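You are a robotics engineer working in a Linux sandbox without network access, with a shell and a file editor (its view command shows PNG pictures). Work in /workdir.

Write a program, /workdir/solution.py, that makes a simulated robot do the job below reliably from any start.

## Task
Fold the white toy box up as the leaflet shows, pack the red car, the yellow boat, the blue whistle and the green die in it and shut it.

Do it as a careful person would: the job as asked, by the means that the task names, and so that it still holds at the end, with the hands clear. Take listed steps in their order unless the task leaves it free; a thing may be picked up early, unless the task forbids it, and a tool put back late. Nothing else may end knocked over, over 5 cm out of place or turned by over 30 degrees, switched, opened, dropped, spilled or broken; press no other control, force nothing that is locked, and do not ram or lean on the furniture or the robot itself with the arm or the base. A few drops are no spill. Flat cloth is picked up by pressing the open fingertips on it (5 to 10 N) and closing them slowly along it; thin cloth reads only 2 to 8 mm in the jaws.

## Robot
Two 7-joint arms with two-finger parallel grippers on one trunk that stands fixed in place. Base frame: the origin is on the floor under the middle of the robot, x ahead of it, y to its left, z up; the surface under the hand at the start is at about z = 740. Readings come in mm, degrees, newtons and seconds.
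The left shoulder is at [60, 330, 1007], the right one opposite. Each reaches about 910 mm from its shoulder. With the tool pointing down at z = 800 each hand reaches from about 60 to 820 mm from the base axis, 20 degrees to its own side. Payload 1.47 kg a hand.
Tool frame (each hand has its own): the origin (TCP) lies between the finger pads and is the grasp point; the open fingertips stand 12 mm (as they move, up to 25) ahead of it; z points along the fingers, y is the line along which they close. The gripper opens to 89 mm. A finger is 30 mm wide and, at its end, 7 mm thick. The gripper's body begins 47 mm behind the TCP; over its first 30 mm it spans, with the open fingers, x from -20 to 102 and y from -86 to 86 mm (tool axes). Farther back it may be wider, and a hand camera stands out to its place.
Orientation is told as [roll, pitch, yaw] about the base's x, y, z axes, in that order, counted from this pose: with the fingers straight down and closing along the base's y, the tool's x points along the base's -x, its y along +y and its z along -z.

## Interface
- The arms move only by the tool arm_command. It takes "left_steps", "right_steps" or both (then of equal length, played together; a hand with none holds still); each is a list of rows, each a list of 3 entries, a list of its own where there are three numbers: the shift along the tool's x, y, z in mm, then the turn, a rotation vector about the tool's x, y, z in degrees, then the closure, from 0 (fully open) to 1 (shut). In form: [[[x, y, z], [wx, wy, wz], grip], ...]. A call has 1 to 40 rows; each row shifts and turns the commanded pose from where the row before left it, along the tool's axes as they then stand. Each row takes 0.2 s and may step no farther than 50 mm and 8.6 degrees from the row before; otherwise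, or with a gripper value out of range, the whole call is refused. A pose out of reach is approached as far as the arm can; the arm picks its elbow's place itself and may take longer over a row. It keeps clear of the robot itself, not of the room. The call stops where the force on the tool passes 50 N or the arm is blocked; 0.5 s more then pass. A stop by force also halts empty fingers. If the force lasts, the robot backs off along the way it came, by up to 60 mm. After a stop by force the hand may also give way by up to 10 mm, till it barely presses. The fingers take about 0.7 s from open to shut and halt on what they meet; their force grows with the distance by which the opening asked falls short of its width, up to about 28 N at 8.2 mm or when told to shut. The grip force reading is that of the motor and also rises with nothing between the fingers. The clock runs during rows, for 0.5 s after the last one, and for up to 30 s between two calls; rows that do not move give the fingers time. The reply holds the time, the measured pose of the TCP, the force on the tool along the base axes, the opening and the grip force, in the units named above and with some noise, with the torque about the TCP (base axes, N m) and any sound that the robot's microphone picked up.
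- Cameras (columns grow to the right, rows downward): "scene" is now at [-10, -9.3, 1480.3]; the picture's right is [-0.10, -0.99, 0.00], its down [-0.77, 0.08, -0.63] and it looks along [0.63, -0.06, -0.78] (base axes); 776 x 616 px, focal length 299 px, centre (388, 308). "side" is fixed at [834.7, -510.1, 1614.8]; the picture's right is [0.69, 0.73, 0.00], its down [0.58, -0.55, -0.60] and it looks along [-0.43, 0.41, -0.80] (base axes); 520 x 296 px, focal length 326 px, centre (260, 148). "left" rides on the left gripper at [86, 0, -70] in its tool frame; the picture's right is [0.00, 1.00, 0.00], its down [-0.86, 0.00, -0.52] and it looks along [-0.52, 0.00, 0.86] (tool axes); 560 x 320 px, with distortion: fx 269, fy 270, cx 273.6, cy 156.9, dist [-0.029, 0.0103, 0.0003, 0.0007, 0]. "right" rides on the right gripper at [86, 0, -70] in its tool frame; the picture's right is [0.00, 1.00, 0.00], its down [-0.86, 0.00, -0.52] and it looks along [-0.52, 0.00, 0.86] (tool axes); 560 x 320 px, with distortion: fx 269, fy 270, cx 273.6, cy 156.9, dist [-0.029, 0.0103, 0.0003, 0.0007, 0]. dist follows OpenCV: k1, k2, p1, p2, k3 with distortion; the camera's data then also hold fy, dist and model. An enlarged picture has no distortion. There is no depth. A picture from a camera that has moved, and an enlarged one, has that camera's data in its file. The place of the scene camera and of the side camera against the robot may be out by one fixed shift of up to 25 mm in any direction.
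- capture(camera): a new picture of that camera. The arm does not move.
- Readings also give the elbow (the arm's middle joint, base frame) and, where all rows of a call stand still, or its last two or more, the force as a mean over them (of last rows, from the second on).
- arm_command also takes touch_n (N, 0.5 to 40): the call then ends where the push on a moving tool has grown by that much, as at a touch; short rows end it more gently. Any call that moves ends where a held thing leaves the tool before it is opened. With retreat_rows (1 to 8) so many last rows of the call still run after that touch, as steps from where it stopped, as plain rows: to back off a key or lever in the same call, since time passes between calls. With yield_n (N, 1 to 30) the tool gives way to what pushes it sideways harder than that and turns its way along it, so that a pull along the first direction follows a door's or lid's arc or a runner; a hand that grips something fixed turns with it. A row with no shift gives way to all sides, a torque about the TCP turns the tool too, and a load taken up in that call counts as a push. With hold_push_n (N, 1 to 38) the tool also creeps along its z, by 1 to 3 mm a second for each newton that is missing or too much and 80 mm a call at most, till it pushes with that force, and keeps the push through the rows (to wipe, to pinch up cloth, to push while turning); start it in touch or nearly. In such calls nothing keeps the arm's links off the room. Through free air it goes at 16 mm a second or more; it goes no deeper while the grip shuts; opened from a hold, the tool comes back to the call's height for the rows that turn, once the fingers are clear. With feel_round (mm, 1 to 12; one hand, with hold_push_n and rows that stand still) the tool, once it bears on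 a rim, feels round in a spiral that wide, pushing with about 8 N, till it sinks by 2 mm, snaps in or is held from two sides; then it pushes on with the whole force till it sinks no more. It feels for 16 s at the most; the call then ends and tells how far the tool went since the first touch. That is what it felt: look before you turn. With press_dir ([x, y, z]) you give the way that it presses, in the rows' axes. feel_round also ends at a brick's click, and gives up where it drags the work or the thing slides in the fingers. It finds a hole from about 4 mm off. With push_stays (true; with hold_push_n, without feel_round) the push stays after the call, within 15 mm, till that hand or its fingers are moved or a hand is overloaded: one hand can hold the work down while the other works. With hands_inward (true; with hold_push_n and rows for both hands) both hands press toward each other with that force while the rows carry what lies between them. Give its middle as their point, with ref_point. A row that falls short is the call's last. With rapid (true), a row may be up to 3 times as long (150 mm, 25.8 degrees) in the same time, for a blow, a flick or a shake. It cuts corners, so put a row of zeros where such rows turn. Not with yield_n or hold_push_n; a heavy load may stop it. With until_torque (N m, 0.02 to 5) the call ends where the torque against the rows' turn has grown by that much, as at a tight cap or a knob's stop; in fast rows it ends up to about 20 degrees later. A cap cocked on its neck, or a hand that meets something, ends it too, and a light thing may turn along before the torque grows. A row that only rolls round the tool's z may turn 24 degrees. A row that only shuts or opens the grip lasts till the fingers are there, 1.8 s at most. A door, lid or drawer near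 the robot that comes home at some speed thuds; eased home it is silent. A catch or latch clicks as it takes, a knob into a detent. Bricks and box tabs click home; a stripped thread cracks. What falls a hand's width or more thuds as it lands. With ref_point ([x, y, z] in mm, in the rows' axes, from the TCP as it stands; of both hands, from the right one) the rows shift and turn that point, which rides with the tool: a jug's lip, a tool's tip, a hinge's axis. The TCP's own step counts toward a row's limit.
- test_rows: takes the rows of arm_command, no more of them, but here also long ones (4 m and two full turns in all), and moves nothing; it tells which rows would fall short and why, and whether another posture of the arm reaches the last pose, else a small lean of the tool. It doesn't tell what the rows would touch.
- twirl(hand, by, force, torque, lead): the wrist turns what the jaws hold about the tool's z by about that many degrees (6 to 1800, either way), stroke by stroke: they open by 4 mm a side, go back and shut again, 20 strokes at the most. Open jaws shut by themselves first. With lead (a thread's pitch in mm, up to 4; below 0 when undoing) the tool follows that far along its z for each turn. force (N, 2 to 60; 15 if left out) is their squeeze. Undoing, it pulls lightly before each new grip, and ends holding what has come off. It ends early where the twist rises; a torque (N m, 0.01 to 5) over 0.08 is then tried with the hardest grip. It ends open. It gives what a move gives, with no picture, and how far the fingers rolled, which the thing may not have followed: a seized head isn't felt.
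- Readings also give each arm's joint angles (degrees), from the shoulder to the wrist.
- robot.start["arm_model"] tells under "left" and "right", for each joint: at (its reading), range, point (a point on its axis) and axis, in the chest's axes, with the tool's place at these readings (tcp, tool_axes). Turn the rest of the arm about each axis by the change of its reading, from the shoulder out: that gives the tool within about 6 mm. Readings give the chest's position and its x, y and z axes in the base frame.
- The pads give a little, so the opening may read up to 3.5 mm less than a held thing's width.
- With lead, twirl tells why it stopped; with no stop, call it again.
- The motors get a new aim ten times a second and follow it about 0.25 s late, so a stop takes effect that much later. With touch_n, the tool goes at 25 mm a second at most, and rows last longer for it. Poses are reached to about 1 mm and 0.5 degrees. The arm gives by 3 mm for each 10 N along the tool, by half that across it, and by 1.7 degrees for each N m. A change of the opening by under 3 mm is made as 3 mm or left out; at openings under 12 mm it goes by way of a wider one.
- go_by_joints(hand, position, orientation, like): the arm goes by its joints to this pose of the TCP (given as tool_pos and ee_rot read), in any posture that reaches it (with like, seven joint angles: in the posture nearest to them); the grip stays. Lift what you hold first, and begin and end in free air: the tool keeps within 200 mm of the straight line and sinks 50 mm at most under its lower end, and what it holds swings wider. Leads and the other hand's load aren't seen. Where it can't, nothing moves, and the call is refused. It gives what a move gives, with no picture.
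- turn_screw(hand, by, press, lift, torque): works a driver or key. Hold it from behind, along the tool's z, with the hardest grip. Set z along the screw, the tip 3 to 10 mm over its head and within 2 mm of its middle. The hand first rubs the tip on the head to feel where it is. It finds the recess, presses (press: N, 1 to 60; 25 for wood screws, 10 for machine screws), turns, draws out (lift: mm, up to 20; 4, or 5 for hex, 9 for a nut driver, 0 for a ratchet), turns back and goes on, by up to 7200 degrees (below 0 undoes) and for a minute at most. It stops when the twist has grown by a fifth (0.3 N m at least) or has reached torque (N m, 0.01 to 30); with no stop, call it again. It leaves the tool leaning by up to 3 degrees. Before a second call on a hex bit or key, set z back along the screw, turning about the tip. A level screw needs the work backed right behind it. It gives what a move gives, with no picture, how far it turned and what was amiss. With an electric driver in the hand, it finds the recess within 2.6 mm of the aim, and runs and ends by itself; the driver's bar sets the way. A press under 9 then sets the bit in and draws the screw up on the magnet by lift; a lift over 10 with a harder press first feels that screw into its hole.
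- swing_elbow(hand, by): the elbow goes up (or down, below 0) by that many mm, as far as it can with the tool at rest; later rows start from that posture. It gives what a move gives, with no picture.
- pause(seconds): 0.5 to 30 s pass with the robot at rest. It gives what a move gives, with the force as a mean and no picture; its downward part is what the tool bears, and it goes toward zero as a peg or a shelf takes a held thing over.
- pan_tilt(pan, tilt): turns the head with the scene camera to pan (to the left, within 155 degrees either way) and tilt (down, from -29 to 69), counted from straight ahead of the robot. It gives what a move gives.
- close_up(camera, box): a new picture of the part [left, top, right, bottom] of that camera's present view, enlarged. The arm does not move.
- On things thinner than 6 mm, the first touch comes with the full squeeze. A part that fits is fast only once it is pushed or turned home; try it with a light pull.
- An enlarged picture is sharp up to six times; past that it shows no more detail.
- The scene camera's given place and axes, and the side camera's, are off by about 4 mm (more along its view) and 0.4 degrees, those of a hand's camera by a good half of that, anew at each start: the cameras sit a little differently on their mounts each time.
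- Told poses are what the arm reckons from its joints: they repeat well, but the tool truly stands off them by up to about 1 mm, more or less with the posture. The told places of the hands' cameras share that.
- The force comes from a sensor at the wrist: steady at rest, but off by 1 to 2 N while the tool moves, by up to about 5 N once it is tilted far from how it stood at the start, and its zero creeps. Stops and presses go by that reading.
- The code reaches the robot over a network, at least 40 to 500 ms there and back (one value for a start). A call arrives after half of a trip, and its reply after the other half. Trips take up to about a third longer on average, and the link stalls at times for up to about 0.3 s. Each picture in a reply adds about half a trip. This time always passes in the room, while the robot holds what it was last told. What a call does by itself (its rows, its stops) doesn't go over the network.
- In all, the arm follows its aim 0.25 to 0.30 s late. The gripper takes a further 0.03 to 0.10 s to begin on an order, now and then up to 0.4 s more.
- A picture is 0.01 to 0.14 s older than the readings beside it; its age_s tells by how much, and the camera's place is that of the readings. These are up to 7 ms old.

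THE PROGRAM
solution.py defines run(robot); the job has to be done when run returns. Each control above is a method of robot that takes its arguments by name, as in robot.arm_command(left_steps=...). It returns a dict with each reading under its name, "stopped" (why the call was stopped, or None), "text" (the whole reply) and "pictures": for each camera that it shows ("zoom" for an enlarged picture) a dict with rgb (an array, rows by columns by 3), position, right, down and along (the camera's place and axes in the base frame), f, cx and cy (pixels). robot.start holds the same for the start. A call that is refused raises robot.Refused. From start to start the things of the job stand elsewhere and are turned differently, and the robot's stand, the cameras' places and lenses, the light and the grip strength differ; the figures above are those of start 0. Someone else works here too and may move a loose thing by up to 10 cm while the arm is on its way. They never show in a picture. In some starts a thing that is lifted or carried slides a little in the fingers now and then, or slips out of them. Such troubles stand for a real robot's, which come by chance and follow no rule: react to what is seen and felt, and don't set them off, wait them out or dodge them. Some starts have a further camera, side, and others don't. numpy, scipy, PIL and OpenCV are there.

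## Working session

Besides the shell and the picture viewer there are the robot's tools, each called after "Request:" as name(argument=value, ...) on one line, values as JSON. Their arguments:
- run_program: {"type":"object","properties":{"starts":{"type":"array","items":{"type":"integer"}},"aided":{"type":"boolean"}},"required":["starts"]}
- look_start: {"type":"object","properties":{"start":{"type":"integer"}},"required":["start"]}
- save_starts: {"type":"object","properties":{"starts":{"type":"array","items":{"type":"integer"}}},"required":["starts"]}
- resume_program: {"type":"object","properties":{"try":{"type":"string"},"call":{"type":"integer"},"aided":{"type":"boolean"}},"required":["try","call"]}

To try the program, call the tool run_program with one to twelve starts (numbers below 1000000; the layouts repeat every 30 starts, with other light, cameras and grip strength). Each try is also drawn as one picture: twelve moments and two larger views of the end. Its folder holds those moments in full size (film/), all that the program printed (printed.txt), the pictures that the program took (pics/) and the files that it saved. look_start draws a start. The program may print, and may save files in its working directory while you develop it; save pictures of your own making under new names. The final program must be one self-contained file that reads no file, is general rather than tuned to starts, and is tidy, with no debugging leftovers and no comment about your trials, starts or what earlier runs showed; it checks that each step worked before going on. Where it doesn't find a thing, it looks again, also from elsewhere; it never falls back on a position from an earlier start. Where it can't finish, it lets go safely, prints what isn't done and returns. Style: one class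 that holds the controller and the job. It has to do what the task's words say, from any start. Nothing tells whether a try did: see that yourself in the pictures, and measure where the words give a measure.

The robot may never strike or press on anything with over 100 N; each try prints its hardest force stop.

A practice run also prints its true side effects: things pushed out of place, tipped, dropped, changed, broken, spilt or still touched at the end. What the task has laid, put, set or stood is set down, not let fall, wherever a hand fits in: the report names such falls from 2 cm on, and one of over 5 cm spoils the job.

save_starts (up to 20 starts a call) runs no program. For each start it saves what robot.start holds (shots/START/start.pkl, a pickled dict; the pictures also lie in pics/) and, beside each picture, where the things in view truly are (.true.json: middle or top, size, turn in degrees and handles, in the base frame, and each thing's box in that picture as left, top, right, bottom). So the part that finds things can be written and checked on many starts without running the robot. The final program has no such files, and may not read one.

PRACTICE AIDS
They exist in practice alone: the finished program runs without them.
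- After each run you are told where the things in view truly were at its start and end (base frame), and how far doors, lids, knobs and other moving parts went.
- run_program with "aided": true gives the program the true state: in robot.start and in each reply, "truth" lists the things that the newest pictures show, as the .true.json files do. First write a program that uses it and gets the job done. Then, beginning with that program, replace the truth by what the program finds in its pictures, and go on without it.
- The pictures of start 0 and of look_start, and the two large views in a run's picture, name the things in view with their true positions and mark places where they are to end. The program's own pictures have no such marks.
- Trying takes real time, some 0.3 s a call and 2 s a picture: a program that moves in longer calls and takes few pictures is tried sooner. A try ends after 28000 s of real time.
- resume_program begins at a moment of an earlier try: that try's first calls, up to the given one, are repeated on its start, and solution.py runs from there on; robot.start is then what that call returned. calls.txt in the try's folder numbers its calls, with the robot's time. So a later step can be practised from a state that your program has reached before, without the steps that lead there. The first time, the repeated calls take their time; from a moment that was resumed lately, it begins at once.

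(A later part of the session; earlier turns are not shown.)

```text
truly, at the start (base frame, mm): white toy box middle [416.0, -34.0, 741.0], turned -160.0 degrees; red car middle [420.0, 374.0, 749.0], turned -160.0 degrees; white toy box inside top [416.0, -35.0, 742.0], turned -160.0 degrees; yellow boat middle [664.0, -239.0, 750.0], turned -44.0 degrees; blue whistle middle [324.0, -376.0, 748.0], turned -75.0 degrees; green die middle [499.0, 242.0, 750.0], turned -19.0 degrees; white toy box inner wall middle [363.0, 111.0, 741.0], turned to -0.0 degrees (shut 90.0, open 0.0); white toy box left front ear middle [487.0, 97.0, 741.0], turned to -0.0 degrees (shut 90.0, open 0.0); white toy box wall top middle [373.0, 85.0, 741.0], turned to -0.0 degrees (shut 90.0, open 0.0); white toy box right lid wing middle [387.0, -254.0, 741.0], turned to 0.0 degrees (shut 90.0, open 0.0); white toy box lid middle [482.0, -215.0, 741.0], turned to 0.0 degrees (shut 90.0, open 0.0); white toy box front wall middle [382.0, 58.0, 741.0], turned to -0.0 degrees (shut 90.0, open 0.0); white toy box right back ear middle [345.0, -164.0, 741.0], turned to 0.0 degrees (shut 90.0, open 0.0); white toy box back wall middle [450.0, -127.0, 741.0], turned to -0.0 degrees (shut 90.0, open 0.0); white toy box lid flap middle [513.0, -300.0, 741.0], turned to 0.0 degrees (shut 90.0, open 0.0); white toy box left side middle [521.0, 4.0, 741.0], turned to -0.0 degrees (shut 90.0, open 0.0)
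truly, at the end (base frame, mm): white toy box middle [416.0, 49.0, 786.0], turned -157.0 degrees; red car middle [420.0, 374.0, 749.0], turned -160.0 degrees; white toy box inside top [417.0, 48.0, 786.0], turned -157.0 degrees; yellow boat middle [701.0, -306.0, 750.0], turned -47.0 degrees; blue whistle middle [324.0, -376.0, 748.0], turned -75.0 degrees; green die middle [533.0, 286.0, 750.0], turned -20.0 degrees; white toy box left front ear middle [453.0, 107.0, 850.0], turned to 89.6 degrees (shut 90.0, open 0.0); white toy box front wall middle [401.0, 86.0, 852.0], turned to 89.5 degrees (shut 90.0, open 0.0); white toy box wall top middle [408.0, 69.0, 871.0], turned to 86.3 degrees (shut 90.0, open 0.0); white toy box inner wall middle [403.0, 82.0, 850.0], turned to 92.9 degrees (shut 90.0, open 0.0); white toy box right front ear middle [350.0, 63.0, 850.0], turned to 89.6 degrees (shut 90.0, open 0.0); white toy box right lid wing middle [410.0, -149.0, 761.0], turned to 86.7 degrees (shut 90.0, open 0.0); white toy box lid flap middle [513.0, -177.0, 763.0], turned to 86.9 degrees (shut 90.0, open 0.0); white toy box left side middle [501.0, 68.0, 807.0], turned to 91.2 degrees (shut 90.0, open 0.0); white axle pin middle [401.0, -540.0, 759.0], turned 180.0 degrees; white axle pin middle [449.0, -540.0, 759.0], turned 180.0 degrees
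truly, parts that move: white toy box inner wall turns from 90 (shut) to 0 (open) degrees: -0 at the start, -0 to 132.4 on the way, 92.9 at the end; white toy box left front ear turns from 90 (shut) to 0 (open) degrees: -0 at the start, -18.6 to 151.8 on the way, 89.6 at the end; white toy box wall top turns from 90 (shut) to 0 (open) degrees: -0 at the start, -3.1 to 88 on the way, 86.3 at the end; white toy box right lid wing turns from 90 (shut) to 0 (open) degrees: 0 at the start, 0 to 147 on the way, 86.7 at the end; white toy box lid turns from 90 (shut) to 0 (open) degrees: 0 at the start, -0.4 to 3.3 on the way, -0 at the end; white toy box front wall turns from 90 (shut) to 0 (open) degrees: -0 at the start, -0.1 to 90.9 on the way, 89.5 at the end; white toy box right back ear turns from 90 (shut) to 0 (open) degrees: 0 at the start, -25.5 to 150.9 on the way, 88.6 at the end; white toy box back wall turns from 90 (shut) to 0 (open) degrees: -0 at the start, -0.7 to 88.6 on the way, 39.1 at the end
Not done: fold the far wing; stand the box on its floor; pack the red car; pack the yellow boat; pack the blue whistle; pack the green die; see that all toys are still in the box; shut the lid
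ANGLES Rs=91.5 Ls=91.2 fw=89.5 top=86.3 in=92.9 bw=39.1 lid=-0.0 flap=86.9 Lw=0.6 Rw=86.7 Lfe=89.6 Rfe=89.6 Lbe=88.6 Rbe=88.6

start 15: the program ran to its end; ended at 938 s after 456 calls; force stops 0; side effects: none; picture: runs/061_start15/film.png
truly, at the start (base frame, mm): white toy box middle [661.0, 72.0, 741.0], turned 161.0 degrees; red car middle [638.0, 365.0, 749.0], turned -111.0 degrees; white toy box inside top [661.0, 70.0, 742.0], turned 161.0 degrees; yellow boat middle [506.0, -19.0, 751.0], turned 30.0 degrees; blue whistle middle [591.0, -335.0, 748.0], turned 161.0 degrees; green die middle [556.0, 454.0, 750.0], turned -153.0 degrees; white toy box right lid wing middle [502.0, -82.0, 741.0], turned to 0.0 degrees (shut 90.0, open 0.0); white toy box right back ear middle [524.0, 15.0, 741.0], turned to -0.0 degrees (shut 90.0, open 0.0); white toy box lid middle [600.0, -111.0, 741.0], turned to 0.0 degrees (shut 90.0, open 0.0); white toy box lid flap middle [571.0, -197.0, 741.0], turned to 0.0 degrees (shut 90.0, open 0.0); white toy box back wall middle [630.0, -21.0, 741.0], turned to 0.0 degrees (shut 90.0, open 0.0); white toy box right front ear middle [587.0, 201.0, 741.0], turned to -0.0 degrees (shut 90.0, open 0.0); white toy box right side middle [555.0, 107.0, 741.0], turned to -0.0 degrees (shut 90.0, open 0.0); white toy box left lid wing middle [696.0, -147.0, 741.0], turned to 0.0 degrees (shut 90.0, open 0.0); white toy box left back ear middle [736.0, -56.0, 741.0], turned to 0.0 degrees (shut 90.0, open 0.0); white toy box front wall middle [692.0, 165.0, 741.0], turned to -0.0 degrees (shut 90.0, open 0.0)
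truly, at the end (base frame, mm): white toy box middle [562.0, 50.0, 741.0], turned 179.0 degrees; white toy box inside top [562.0, 48.0, 742.0], turned 179.0 degrees; yellow boat middle [529.0, 71.0, 752.0], turned -89.0 degrees; blue whistle middle [599.0, 17.0, 750.0], turned 69.0 degrees; green die middle [524.0, 9.0, 752.0], turned 179.0 degrees; white toy box wall top middle [563.0, 120.0, 793.0], turned to 89.7 degrees (shut 90.0, open 0.0); white toy box lid flap middle [563.0, 113.0, 774.0], turned to 88.5 degrees (shut 90.0, open 0.0); white toy box front wall middle [563.0, 122.0, 767.0], turned to 89.5 degrees (shut 90.0, open 0.0); white toy box inner wall middle [563.0, 117.0, 767.0], turned to 89.5 degrees (shut 90.0, open 0.0); white toy box right lid wing middle [479.0, 49.0, 774.0], turned to 88.0 degrees (shut 90.0, open 0.0); white toy box right side middle [476.0, 51.0, 767.0], turned to 89.7 degrees (shut 90.0, open 0.0); white axle pin middle [603.0, -489.0, 759.0], turned 0.0 degrees; yellow felt plug middle [522.0, -545.0, 753.0], turned -90.0 degrees; white toy box lid middle [562.0, 44.0, 794.0], turned to 91.3 degrees (shut 90.0, open 0.0); white toy box left front ear middle [620.0, 118.0, 767.0], turned to 89.6 degrees (shut 90.0, open 0.0); white toy box right back ear middle [502.0, -19.0, 767.0], turned to 89.5 degrees (shut 90.0, open 0.0)
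truly, parts that move: white toy box right lid wing turns from 90 (shut) to 0 (open) degrees: 0 at the start, -0.3 to 145.8 on the way, 88 at the end; white toy box right back ear turns from 90 (shut) to 0 (open) degrees: -0 at the start, -21.2 to 155.9 on the way, 89.5 at the end; white toy box lid turns from 90 (shut) to 0 (open) degrees: 0 at the start, -0.5 to 92.1 on the way, 91.3 at the end; white toy box lid flap turns from 90 (shut) to 0 (open) degrees: 0 at the start, 0 to 149.7 on the way, 88.5 at the end; white toy box back wall turns from 90 (shut) to 0 (open) degrees: 0 at the start, -1 to 90.5 on the way, 90.3 at the end; white toy box right front ear turns from 90 (shut) to 0 (open) degrees: -0 at the start, -21.2 to 152.4 on the way, 89.6 at the end; white toy box right side turns from 90 (shut) to 0 (open) degrees: -0 at the start, -0 to 146.7 on the way, 89.7 at the end; white toy box left lid wing turns from 90 (shut) to 0 (open) degrees: 0 at the start, 0 to 146.7 on the way, 88 at the end
The box is folded, packed and shut.
ANGLES Rs=89.7 Ls=89.4 fw=89.5 top=89.7 in=89.5 bw=90.3 lid=91.3 flap=88.5 Lw=88.0 Rw=88.0 Lfe=89.6 Rfe=89.6 Lbe=86.3 Rbe=86.8

start 17: the program ran to its end; ended at 913 s after 503 calls; force stops 3, the hardest at 65 N; side effects: none; picture: runs/061_start17/film.png
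truly, at the start (base frame, mm): white toy box middle [554.0, -29.0, 741.0], turned 10.0 degrees; red car middle [594.0, 323.0, 749.0], turned 152.0 degrees; white toy box inside top [554.0, -28.0, 742.0], turned 10.0 degrees; yellow boat middle [559.0, -297.0, 750.0], turned -81.0 degrees; blue whistle middle [484.0, -306.0, 748.0], turned 146.0 degrees; green die middle [680.0, 380.0, 750.0], turned -37.0 degrees; white toy box lid flap middle [504.0, 250.0, 741.0], turned to 0.0 degrees (shut 90.0, open 0.0); white toy box lid middle [520.0, 161.0, 741.0], turned to 0.0 degrees (shut 90.0, open 0.0); white toy box inner wall middle [582.0, -181.0, 741.0], turned to -0.0 degrees (shut 90.0, open 0.0); white toy box left lid wing middle [419.0, 146.0, 741.0], turned to 0.0 degrees (shut 90.0, open 0.0); white toy box wall top middle [577.0, -153.0, 741.0], turned to -0.0 degrees (shut 90.0, open 0.0); white toy box right lid wing middle [621.0, 183.0, 741.0], turned to 0.0 degrees (shut 90.0, open 0.0); white toy box front wall middle [572.0, -125.0, 741.0], turned to -0.0 degrees (shut 90.0, open 0.0); white toy box back wall middle [537.0, 68.0, 741.0], turned to -0.0 degrees (shut 90.0, open 0.0); white toy box left front ear middle [462.0, -146.0, 741.0], turned to -0.0 degrees (shut 90.0, open 0.0); white toy box right front ear middle [682.0, -106.0, 741.0], turned to -0.0 degrees (shut 90.0, open 0.0)
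truly, at the end (base frame, mm): white toy box middle [515.0, -52.0, 741.0], turned 2.0 degrees; red car middle [548.0, -78.0, 751.0], turned -87.0 degrees; white toy box inside top [515.0, -50.0, 742.0], turned 2.0 degrees; yellow boat middle [483.0, -78.0, 752.0], turned -86.0 degrees; blue whistle middle [546.0, -23.0, 750.0], turned 84.0 degrees; green die middle [479.0, -27.0, 752.0], turned 94.0 degrees; white toy box lid flap middle [510.0, 130.0, 894.0], turned to 87.8 degrees (shut 90.0, open 0.0); white toy box left lid wing middle [424.0, 89.0, 841.0], turned to 78.2 degrees (shut 90.0, open 0.0); white toy box lid middle [511.0, 105.0, 826.0], turned to 15.1 degrees (shut 90.0, open 0.0); white toy box wall top middle [517.0, -122.0, 793.0], turned to 86.7 degrees (shut 90.0, open 0.0); white toy box left front ear middle [460.0, -123.0, 767.0], turned to 89.6 degrees (shut 90.0, open 0.0); white toy box front wall middle [517.0, -124.0, 767.0], turned to 89.5 degrees (shut 90.0, open 0.0); white toy box right lid wing middle [595.0, 93.0, 841.0], turned to 87.1 degrees (shut 90.0, open 0.0); white toy box inner wall middle [517.0, -119.0, 768.0], turned to 92.5 degrees (shut 90.0, open 0.0); white toy box right front ear middle [574.0, -120.0, 767.0], turned to 89.6 degrees (shut 90.0, open 0.0); white toy box left side middle [429.0, -54.0, 767.0], turned to 89.1 degrees (shut 90.0, open 0.0)
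truly, parts that move: white toy box lid flap turns from 90 (shut) to 0 (open) degrees: 0 at the start, 0 to 149 on the way, 87.8 at the end; white toy box lid turns from 90 (shut) to 0 (open) degrees: 0 at the start, -0.7 to 36.6 on the way, 15.1 at the end; white toy box inner wall turns from 90 (shut) to 0 (open) degrees: -0 at the start, -0 to 132.3 on the way, 92.5 at the end; white toy box left lid wing turns from 90 (shut) to 0 (open) degrees: 0 at the start, -0.3 to 144.1 on the way, 78.2 at the end; white toy box wall top turns from 90 (shut) to 0 (open) degrees: -0 at the start, -0.7 to 90.4 on the way, 86.7 at the end; white toy box right lid wing turns from 90 (shut) to 0 (open) degrees: 0 at the start, 0 to 147.5 on the way, 87.1 at the end; white toy box front wall turns from 90 (shut) to 0 (open) degrees: -0 at the start, -0.1 to 91 on the way, 89.5 at the end; white toy box back wall turns from 90 (shut) to 0 (open) degrees: -0 at the start, -1.2 to 89 on the way, 36.7 at the end
The box is folded, packed and shut.
ANGLES Rs=89.2 Ls=89.1 fw=89.5 top=86.7 in=92.5 bw=36.7 lid=15.1 flap=87.8 Lw=78.2 Rw=87.1 Lfe=89.6 Rfe=89.6 Lbe=89.4 Rbe=89.6

start 19: the program ran to its end; ended at 1062 s after 492 calls; force stops 0; side effects: none; picture: runs/061_start19/film.png
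truly, at the start (base frame, mm): white toy box middle [556.0, 162.0, 741.0], turned -171.0 degrees; red car middle [721.0, 357.0, 749.0], turned 129.0 degrees; white toy box inside top [556.0, 161.0, 742.0], turned -171.0 degrees; yellow boat middle [630.0, -226.0, 750.0], turned 31.0 degrees; blue whistle middle [458.0, -311.0, 748.0], turned 18.0 degrees; green die middle [450.0, 386.0, 750.0], turned 118.0 degrees; white toy box right front ear middle [429.0, 242.0, 741.0], turned to -0.0 degrees (shut 90.0, open 0.0); white toy box wall top middle [535.0, 287.0, 741.0], turned to -0.0 degrees (shut 90.0, open 0.0); white toy box inner wall middle [531.0, 315.0, 741.0], turned to -0.0 degrees (shut 90.0, open 0.0); white toy box front wall middle [540.0, 259.0, 741.0], turned to -0.0 degrees (shut 90.0, open 0.0); white toy box right side middle [445.0, 144.0, 741.0], turned to -0.0 degrees (shut 90.0, open 0.0); white toy box left front ear middle [650.0, 278.0, 741.0], turned to -0.0 degrees (shut 90.0, open 0.0); white toy box right back ear middle [461.0, 48.0, 741.0], turned to 0.0 degrees (shut 90.0, open 0.0); white toy box left side middle [666.0, 181.0, 741.0], turned to -0.0 degrees (shut 90.0, open 0.0); white toy box back wall middle [572.0, 66.0, 741.0], turned to -0.0 degrees (shut 90.0, open 0.0); white toy box right lid wing middle [487.0, -48.0, 741.0], turned to 0.0 degrees (shut 90.0, open 0.0)
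truly, at the end (base frame, mm): white toy box middle [519.0, 49.0, 741.0], turned -179.0 degrees; red car middle [551.0, 77.0, 751.0], turned 90.0 degrees; white toy box inside top [519.0, 48.0, 742.0], turned -179.0 degrees; yellow boat middle [486.0, 72.0, 752.0], turned -93.0 degrees; blue whistle middle [557.0, 20.0, 750.0], turned 64.0 degrees; green die middle [489.0, 14.0, 752.0], turned 179.0 degrees; white toy box wall top middle [518.0, 120.0, 793.0], turned to 89.4 degrees (shut 90.0, open 0.0); white toy box right front ear middle [461.0, 118.0, 767.0], turned to 89.6 degrees (shut 90.0, open 0.0); white axle pin middle [503.0, -490.0, 759.0], turned 0.0 degrees; white toy box front wall middle [518.0, 122.0, 767.0], turned to 89.5 degrees (shut 90.0, open 0.0); white toy box inner wall middle [518.0, 117.0, 767.0], turned to 89.8 degrees (shut 90.0, open 0.0); white toy box lid flap middle [518.0, 112.0, 765.0], turned to 88.8 degrees (shut 90.0, open 0.0); white axle pin middle [551.0, -490.0, 759.0], turned 180.0 degrees; yellow felt plug middle [422.0, -545.0, 753.0], turned -90.0 degrees; white toy box left front ear middle [575.0, 120.0, 767.0], turned to 89.6 degrees (shut 90.0, open 0.0); white toy box right lid wing middle [436.0, 46.0, 770.0], turned to 88.1 degrees (shut 90.0, open 0.0)
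truly, parts that move: white toy box right front ear turns from 90 (shut) to 0 (open) degrees: -0 at the start, -24.6 to 151.6 on the way, 89.6 at the end; white toy box wall top turns from 90 (shut) to 0 (open) degrees: -0 at the start, -0 to 91.4 on the way, 89.4 at the end; white toy box inner wall turns from 90 (shut) to 0 (open) degrees: -0 at the start, -0 to 128.9 on the way, 89.8 at the end; white toy box front wall turns from 90 (shut) to 0 (open) degrees: -0 at the start, -0.1 to 90.5 on the way, 89.5 at the end; white toy box right side turns from 90 (shut) to 0 (open) degrees: -0 at the start, -0 to 147.8 on the way, 89.9 at the end; white toy box left front ear turns from 90 (shut) to 0 (open) degrees: -0 at the start, -20.1 to 152.4 on the way, 89.6 at the end; white toy box right back ear turns from 90 (shut) to 0 (open) degrees: 0 at the start, -24.5 to 154.3 on the way, 86.8 at the end; white toy box left side turns from 90 (shut) to 0 (open) degrees: -0 at the start, -0 to 146.3 on the way, 89.4 at the end
The box is folded, packed and shut.
ANGLES Rs=89.9 Ls=89.4 fw=89.5 top=89.4 in=89.8 bw=90.2 lid=94.1 flap=88.8 Lw=88.1 Rw=88.1 Lfe=89.6 Rfe=89.6 Lbe=86.3 Rbe=86.8
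```

```bash
cd /workdir && ./sum.sh 061 2>&1 | cut -c1-260 | head -150; cat sum.sh show.sh; wc dev/job.py dev/aid.py
```

```text
== 061_start1
s0 c31:   table 740.4 edge 410 mount [-10.1 -12.   -0.1   0.4   0.5   0.1] goal {'x': np.float64(506.0), 'y': np.float64(50.0), 'yaw': np.float64(-90.
s16 c443: The box is folded, packed and shut.
== 061_start10
s0 c31:   table 741.0 edge 410 mount [10.7 11.8  1.6  0.   0.   0. ] goal {'x': np.float64(506.0), 'y': np.float64(50.0), 'yaw': np.float64(-90.0)}
s1 c140: Could not fold up the near side: the yellow boat is in the way
s1 c234: Trying again: the fingers missed the yellow boat
s16 c633: Trying again: the right hand did not get there: 18 mm short
s16 c640: The box is folded, packed and shut.
== 061_start11
s0 c31:   table 741.3 edge 360 mount [-22.7  -9.   13.9  -0.    0.1   0.3] goal {'x': np.float64(508.5), 'y': np.float64(50.0), 'yaw': np.float64(-90.
s6 c295: Could not fold up the back wall and lid: the box cannot be made out
s6 c295: Could not fold up the back wall and lid: the box cannot be made out
s6 c295: Could not fold up the back wall and lid: the box cannot be made out
s6 c295: Not done: fold up the back wall and lid; fold the lid's flap; fold the near wing; fold the far wing; stand the box on its floor; pack the red
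== 061_start13
s0 c31:   table 741.7 edge 210 mount [ -1.  -20.9   6.    0.1  -0.    0.3] goal {'x': np.float64(374.5), 'y': np.float64(50.0), 'yaw': np.float64(-90.
s1 c110: Trying again: a panel keeps slipping off the finger
s1 c145: Trying again: a panel keeps slipping off the finger
s8 c422: Trying again: a panel keeps slipping off the finger
s8 c454: Trying again: a panel keeps slipping off the finger
s8 c485: Trying again: a panel keeps slipping off the finger
s8 c517: Trying again: a panel keeps slipping off the finger
s8 c547: Trying again: a panel keeps slipping off the finger
s8 c554: Could not fold the near wing: the near wing will not stay up
s8 c584: Trying again: a panel keeps slipping off the finger
s9 c626: Trying again: the right hand did not get there: 13 mm short
s9 c641: Trying again: the right hand did not get there: 11 mm short
s9 c656: Trying again: the right hand did not get there: 11 mm short
s9 c671: Trying again: the right hand did not get there: 10 mm short
s9 c686: Trying again: the right hand did not get there: 9 mm short
s9 c693: Could not fold the far wing: the far wing will not stay up
s9 c702: Trying again: the right hand did not get there: 11 mm short
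s9 c717: Trying again: the right hand did not get there: 11 mm short
s9 c732: Trying again: the right hand did not get there: 10 mm short
s9 c747: Trying again: the right hand did not get there: 10 mm short
s9 c762: Trying again: the right hand did not get there: 11 mm short
s9 c769: Could not fold the far wing: the far wing will not stay up
s9 c769: Not done: fold the far wing; stand the box on its floor; pack the red car; pack the yellow boat; pack the blue whistle; pack the green die; s
== 061_start15
s0 c31:   table 740.7 edge 460 mount [-5.9 -2.4 -7.3  0.3 -0.1  0.3] goal {'x': np.float64(555.5), 'y': np.float64(50.0), 'yaw': np.float64(-90.0)}
s16 c455: The box is folded, packed and shut.
== 061_start17
s0 c31:   table 741.2 edge 408 mount [-4.7 20.2  6.5  0.3  0.3 -0.4] goal {'x': np.float64(504.5), 'y': np.float64(-50.0), 'yaw': np.float64(90.0)}
s16 c467: Trying again: the left hand did not get there: stopped in row 32 (left hand): the force on the tool passed its limit at 64 N (the readings a
s16 c481: Trying again: the left hand did not get there: stopped in row 33 (left hand): the force on the tool passed its limit at 65 N (the readings a
s16 c495: Trying again: the left hand did not get there: stopped in row 33 (left hand): the force on the tool passed its limit at 64 N (the readings a
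s16 c502: The box is folded, packed and shut.
== 061_start19
s0 c31:   table 741.2 edge 360 mount [14.9 12.1 -0.4 -0.1  0.2  0.3] goal {'x': np.float64(508.5), 'y': np.float64(50.0), 'yaw': np.float64(-90.0)}
s16 c491: The box is folded, packed and shut.
== 061_start3
s0 c31:   table 741.0 edge 412 mount [ -0.6 -18.7   3.3  -0.2   0.    0.1] goal {'x': np.float64(507.5), 'y': np.float64(50.0), 'yaw': np.float64(-90.
s12 c414: Trying again: the toy slipped out
s12 c438: Trying again: a finger met something beside the yellow boat
s12 c452: Trying again: a finger met something beside the yellow boat
s12 c456: Trying again: the box cannot be made out
s12 c477: Trying again: the toy slipped out
s13 c488: Trying again: the box cannot be made out
s13 c488: Trying again: the box cannot be made out
s13 c488: Trying again: the box cannot be made out
s13 c488: Trying again: the box cannot be made out
s13 c488: Trying again: the box cannot be made out
s13 c488: Trying again: the box cannot be made out
s13 c488: Could not pack the blue whistle: the blue whistle is not in the box
s13 c488: Trying again: the box cannot be made out
s13 c488: Trying again: the box cannot be made out
s13 c488: Trying again: the box cannot be made out
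s13 c488: Trying again: the box cannot be made out
s13 c488: Trying again: the box cannot be made out
s13 c488: Trying again: the box cannot be made out
s13 c488: Could not pack the blue whistle: the blue whistle is not in the box
s13 c488: Trying again: the box cannot be made out
s13 c488: Trying again: the box cannot be made out
s13 c488: Trying again: the box cannot be made out
s13 c488: Trying again: the box cannot be made out
s13 c488: Trying again: the box cannot be made out
s13 c488: Trying again: the box cannot be made out
s13 c488: Could not pack the blue whistle: the blue whistle is not in the box
s13 c488: Not done: pack the blue whistle; pack the green die; see that all toys are still in the box; shut the lid
== 061_start5
s0 c31:   table 741.1 edge 460 mount [ 5.5 16.1  6.8  0.4 -0.3 -0.2] goal {'x': np.float64(555.5), 'y': np.float64(50.0), 'yaw': np.float64(-90.0)}
s12 c381: Trying again: the fingers missed the yellow boat
s16 c468: The box is folded, packed and shut.
== 061_start7
s0 c31:   table 741.0 edge 360 mount [-3.  -9.6  7.7  0.  -0.2  0.3] goal {'x': np.float64(508.5), 'y': np.float64(50.0), 'yaw': np.float64(-90.0)}
s16 c439: Trying again: the right hand did not get there: stopped in row 33 (right hand): the force on the tool passed its limit at 62 N (the readings
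s16 c453: Trying again: the right hand did not get there: stopped in row 33 (right hand): the force on the tool passed its limit at 65 N (the readings
s16 c467: Trying again: the right hand did not get there: stopped in row 33 (right hand): the force on the tool passed its limit at 66 N (the readings
s16 c491: Could not shut the lid: the lid is not shut
s16 c499: Trying again: the right hand did not get there: stopped in row 32 (right hand): the force on the tool passed its limit at 58 N (the readings
s16 c512: Trying again: the right hand did not get there: stopped in row 33 (right hand): the force on the tool passed its limit at 63 N (the readings
s16 c526: Trying again: the right hand did not get there: stopped in row 33 (right hand): the force on the tool passed its limit at 63 N (the readings
s16 c551: The box is folded, packed and shut.
== 061_start8
s0 c30:   table 739.6 edge 410 mount [-17.5  -1.4  10.8   0.1  -0.   -0.2] goal {'x': np.float64(506.0), 'y': np.float64(50.0), 'yaw': np.float64(-90.
s11 c391: Trying again: the left hand did not get there: stopped in row 18 (left hand): the force on the tool passed its limit at 57 N (the readings a
s14 c450: Trying again: the left hand did not get there: stopped in row 25 (left hand): the force on the tool passed its limit at 50 N (the readings a
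s16 c528: Could not shut the lid: the lid is not shut
s16 c565: Could not shut the lid: the lid is not shut
s16 c602: Could not shut the lid: the lid is not shut
s16 c602: Not done: shut the lid
== 061_start9
s0 c31:   table 740.8 edge 359 mount [ 6.3 -6.4  1.6 -0.4 -0.2  0.2] goal {'x': np.float64(475.0), 'y': np.float64(-50.0), 'yaw': np.float64(90.0)}
s16 c493: The box is folded, packed and shut.
#!/bin/bash
# sum.sh RUNDIR-PREFIX: mishaps, with the step and log line at which they came
for d in /workdir/runs/$1*; do echo "== $(basename $d)"; awk '/^STEP/{st=$2} /^[0-9]+ /{n=$1} /Trying|Could not|While let|Not done|Error|  table |The box is/{print "s" st " c" n ": " $0}' $d/log.txt | cut -c1-${2:-150}; done
#!/bin/bash
# show.sh RUNDIR from to: the log between two calls
awk -v a=$2 -v b=$3 '/^[0-9]+ /{n=$1} n>=a && n<=b' /workdir/runs/$1/log.txt | sed 's/ L\[[-01 ]*\]//; s/ R\[[-01 ]*\]//; s/\[(.*times; it has.*//; s/  */ /g; s/stopped in row/stop/' | cut -c1-${4:-140}
 1222  7686 64178 dev/job.py
   81   395  5544 dev/aid.py
 1303  8081 69722 total
```

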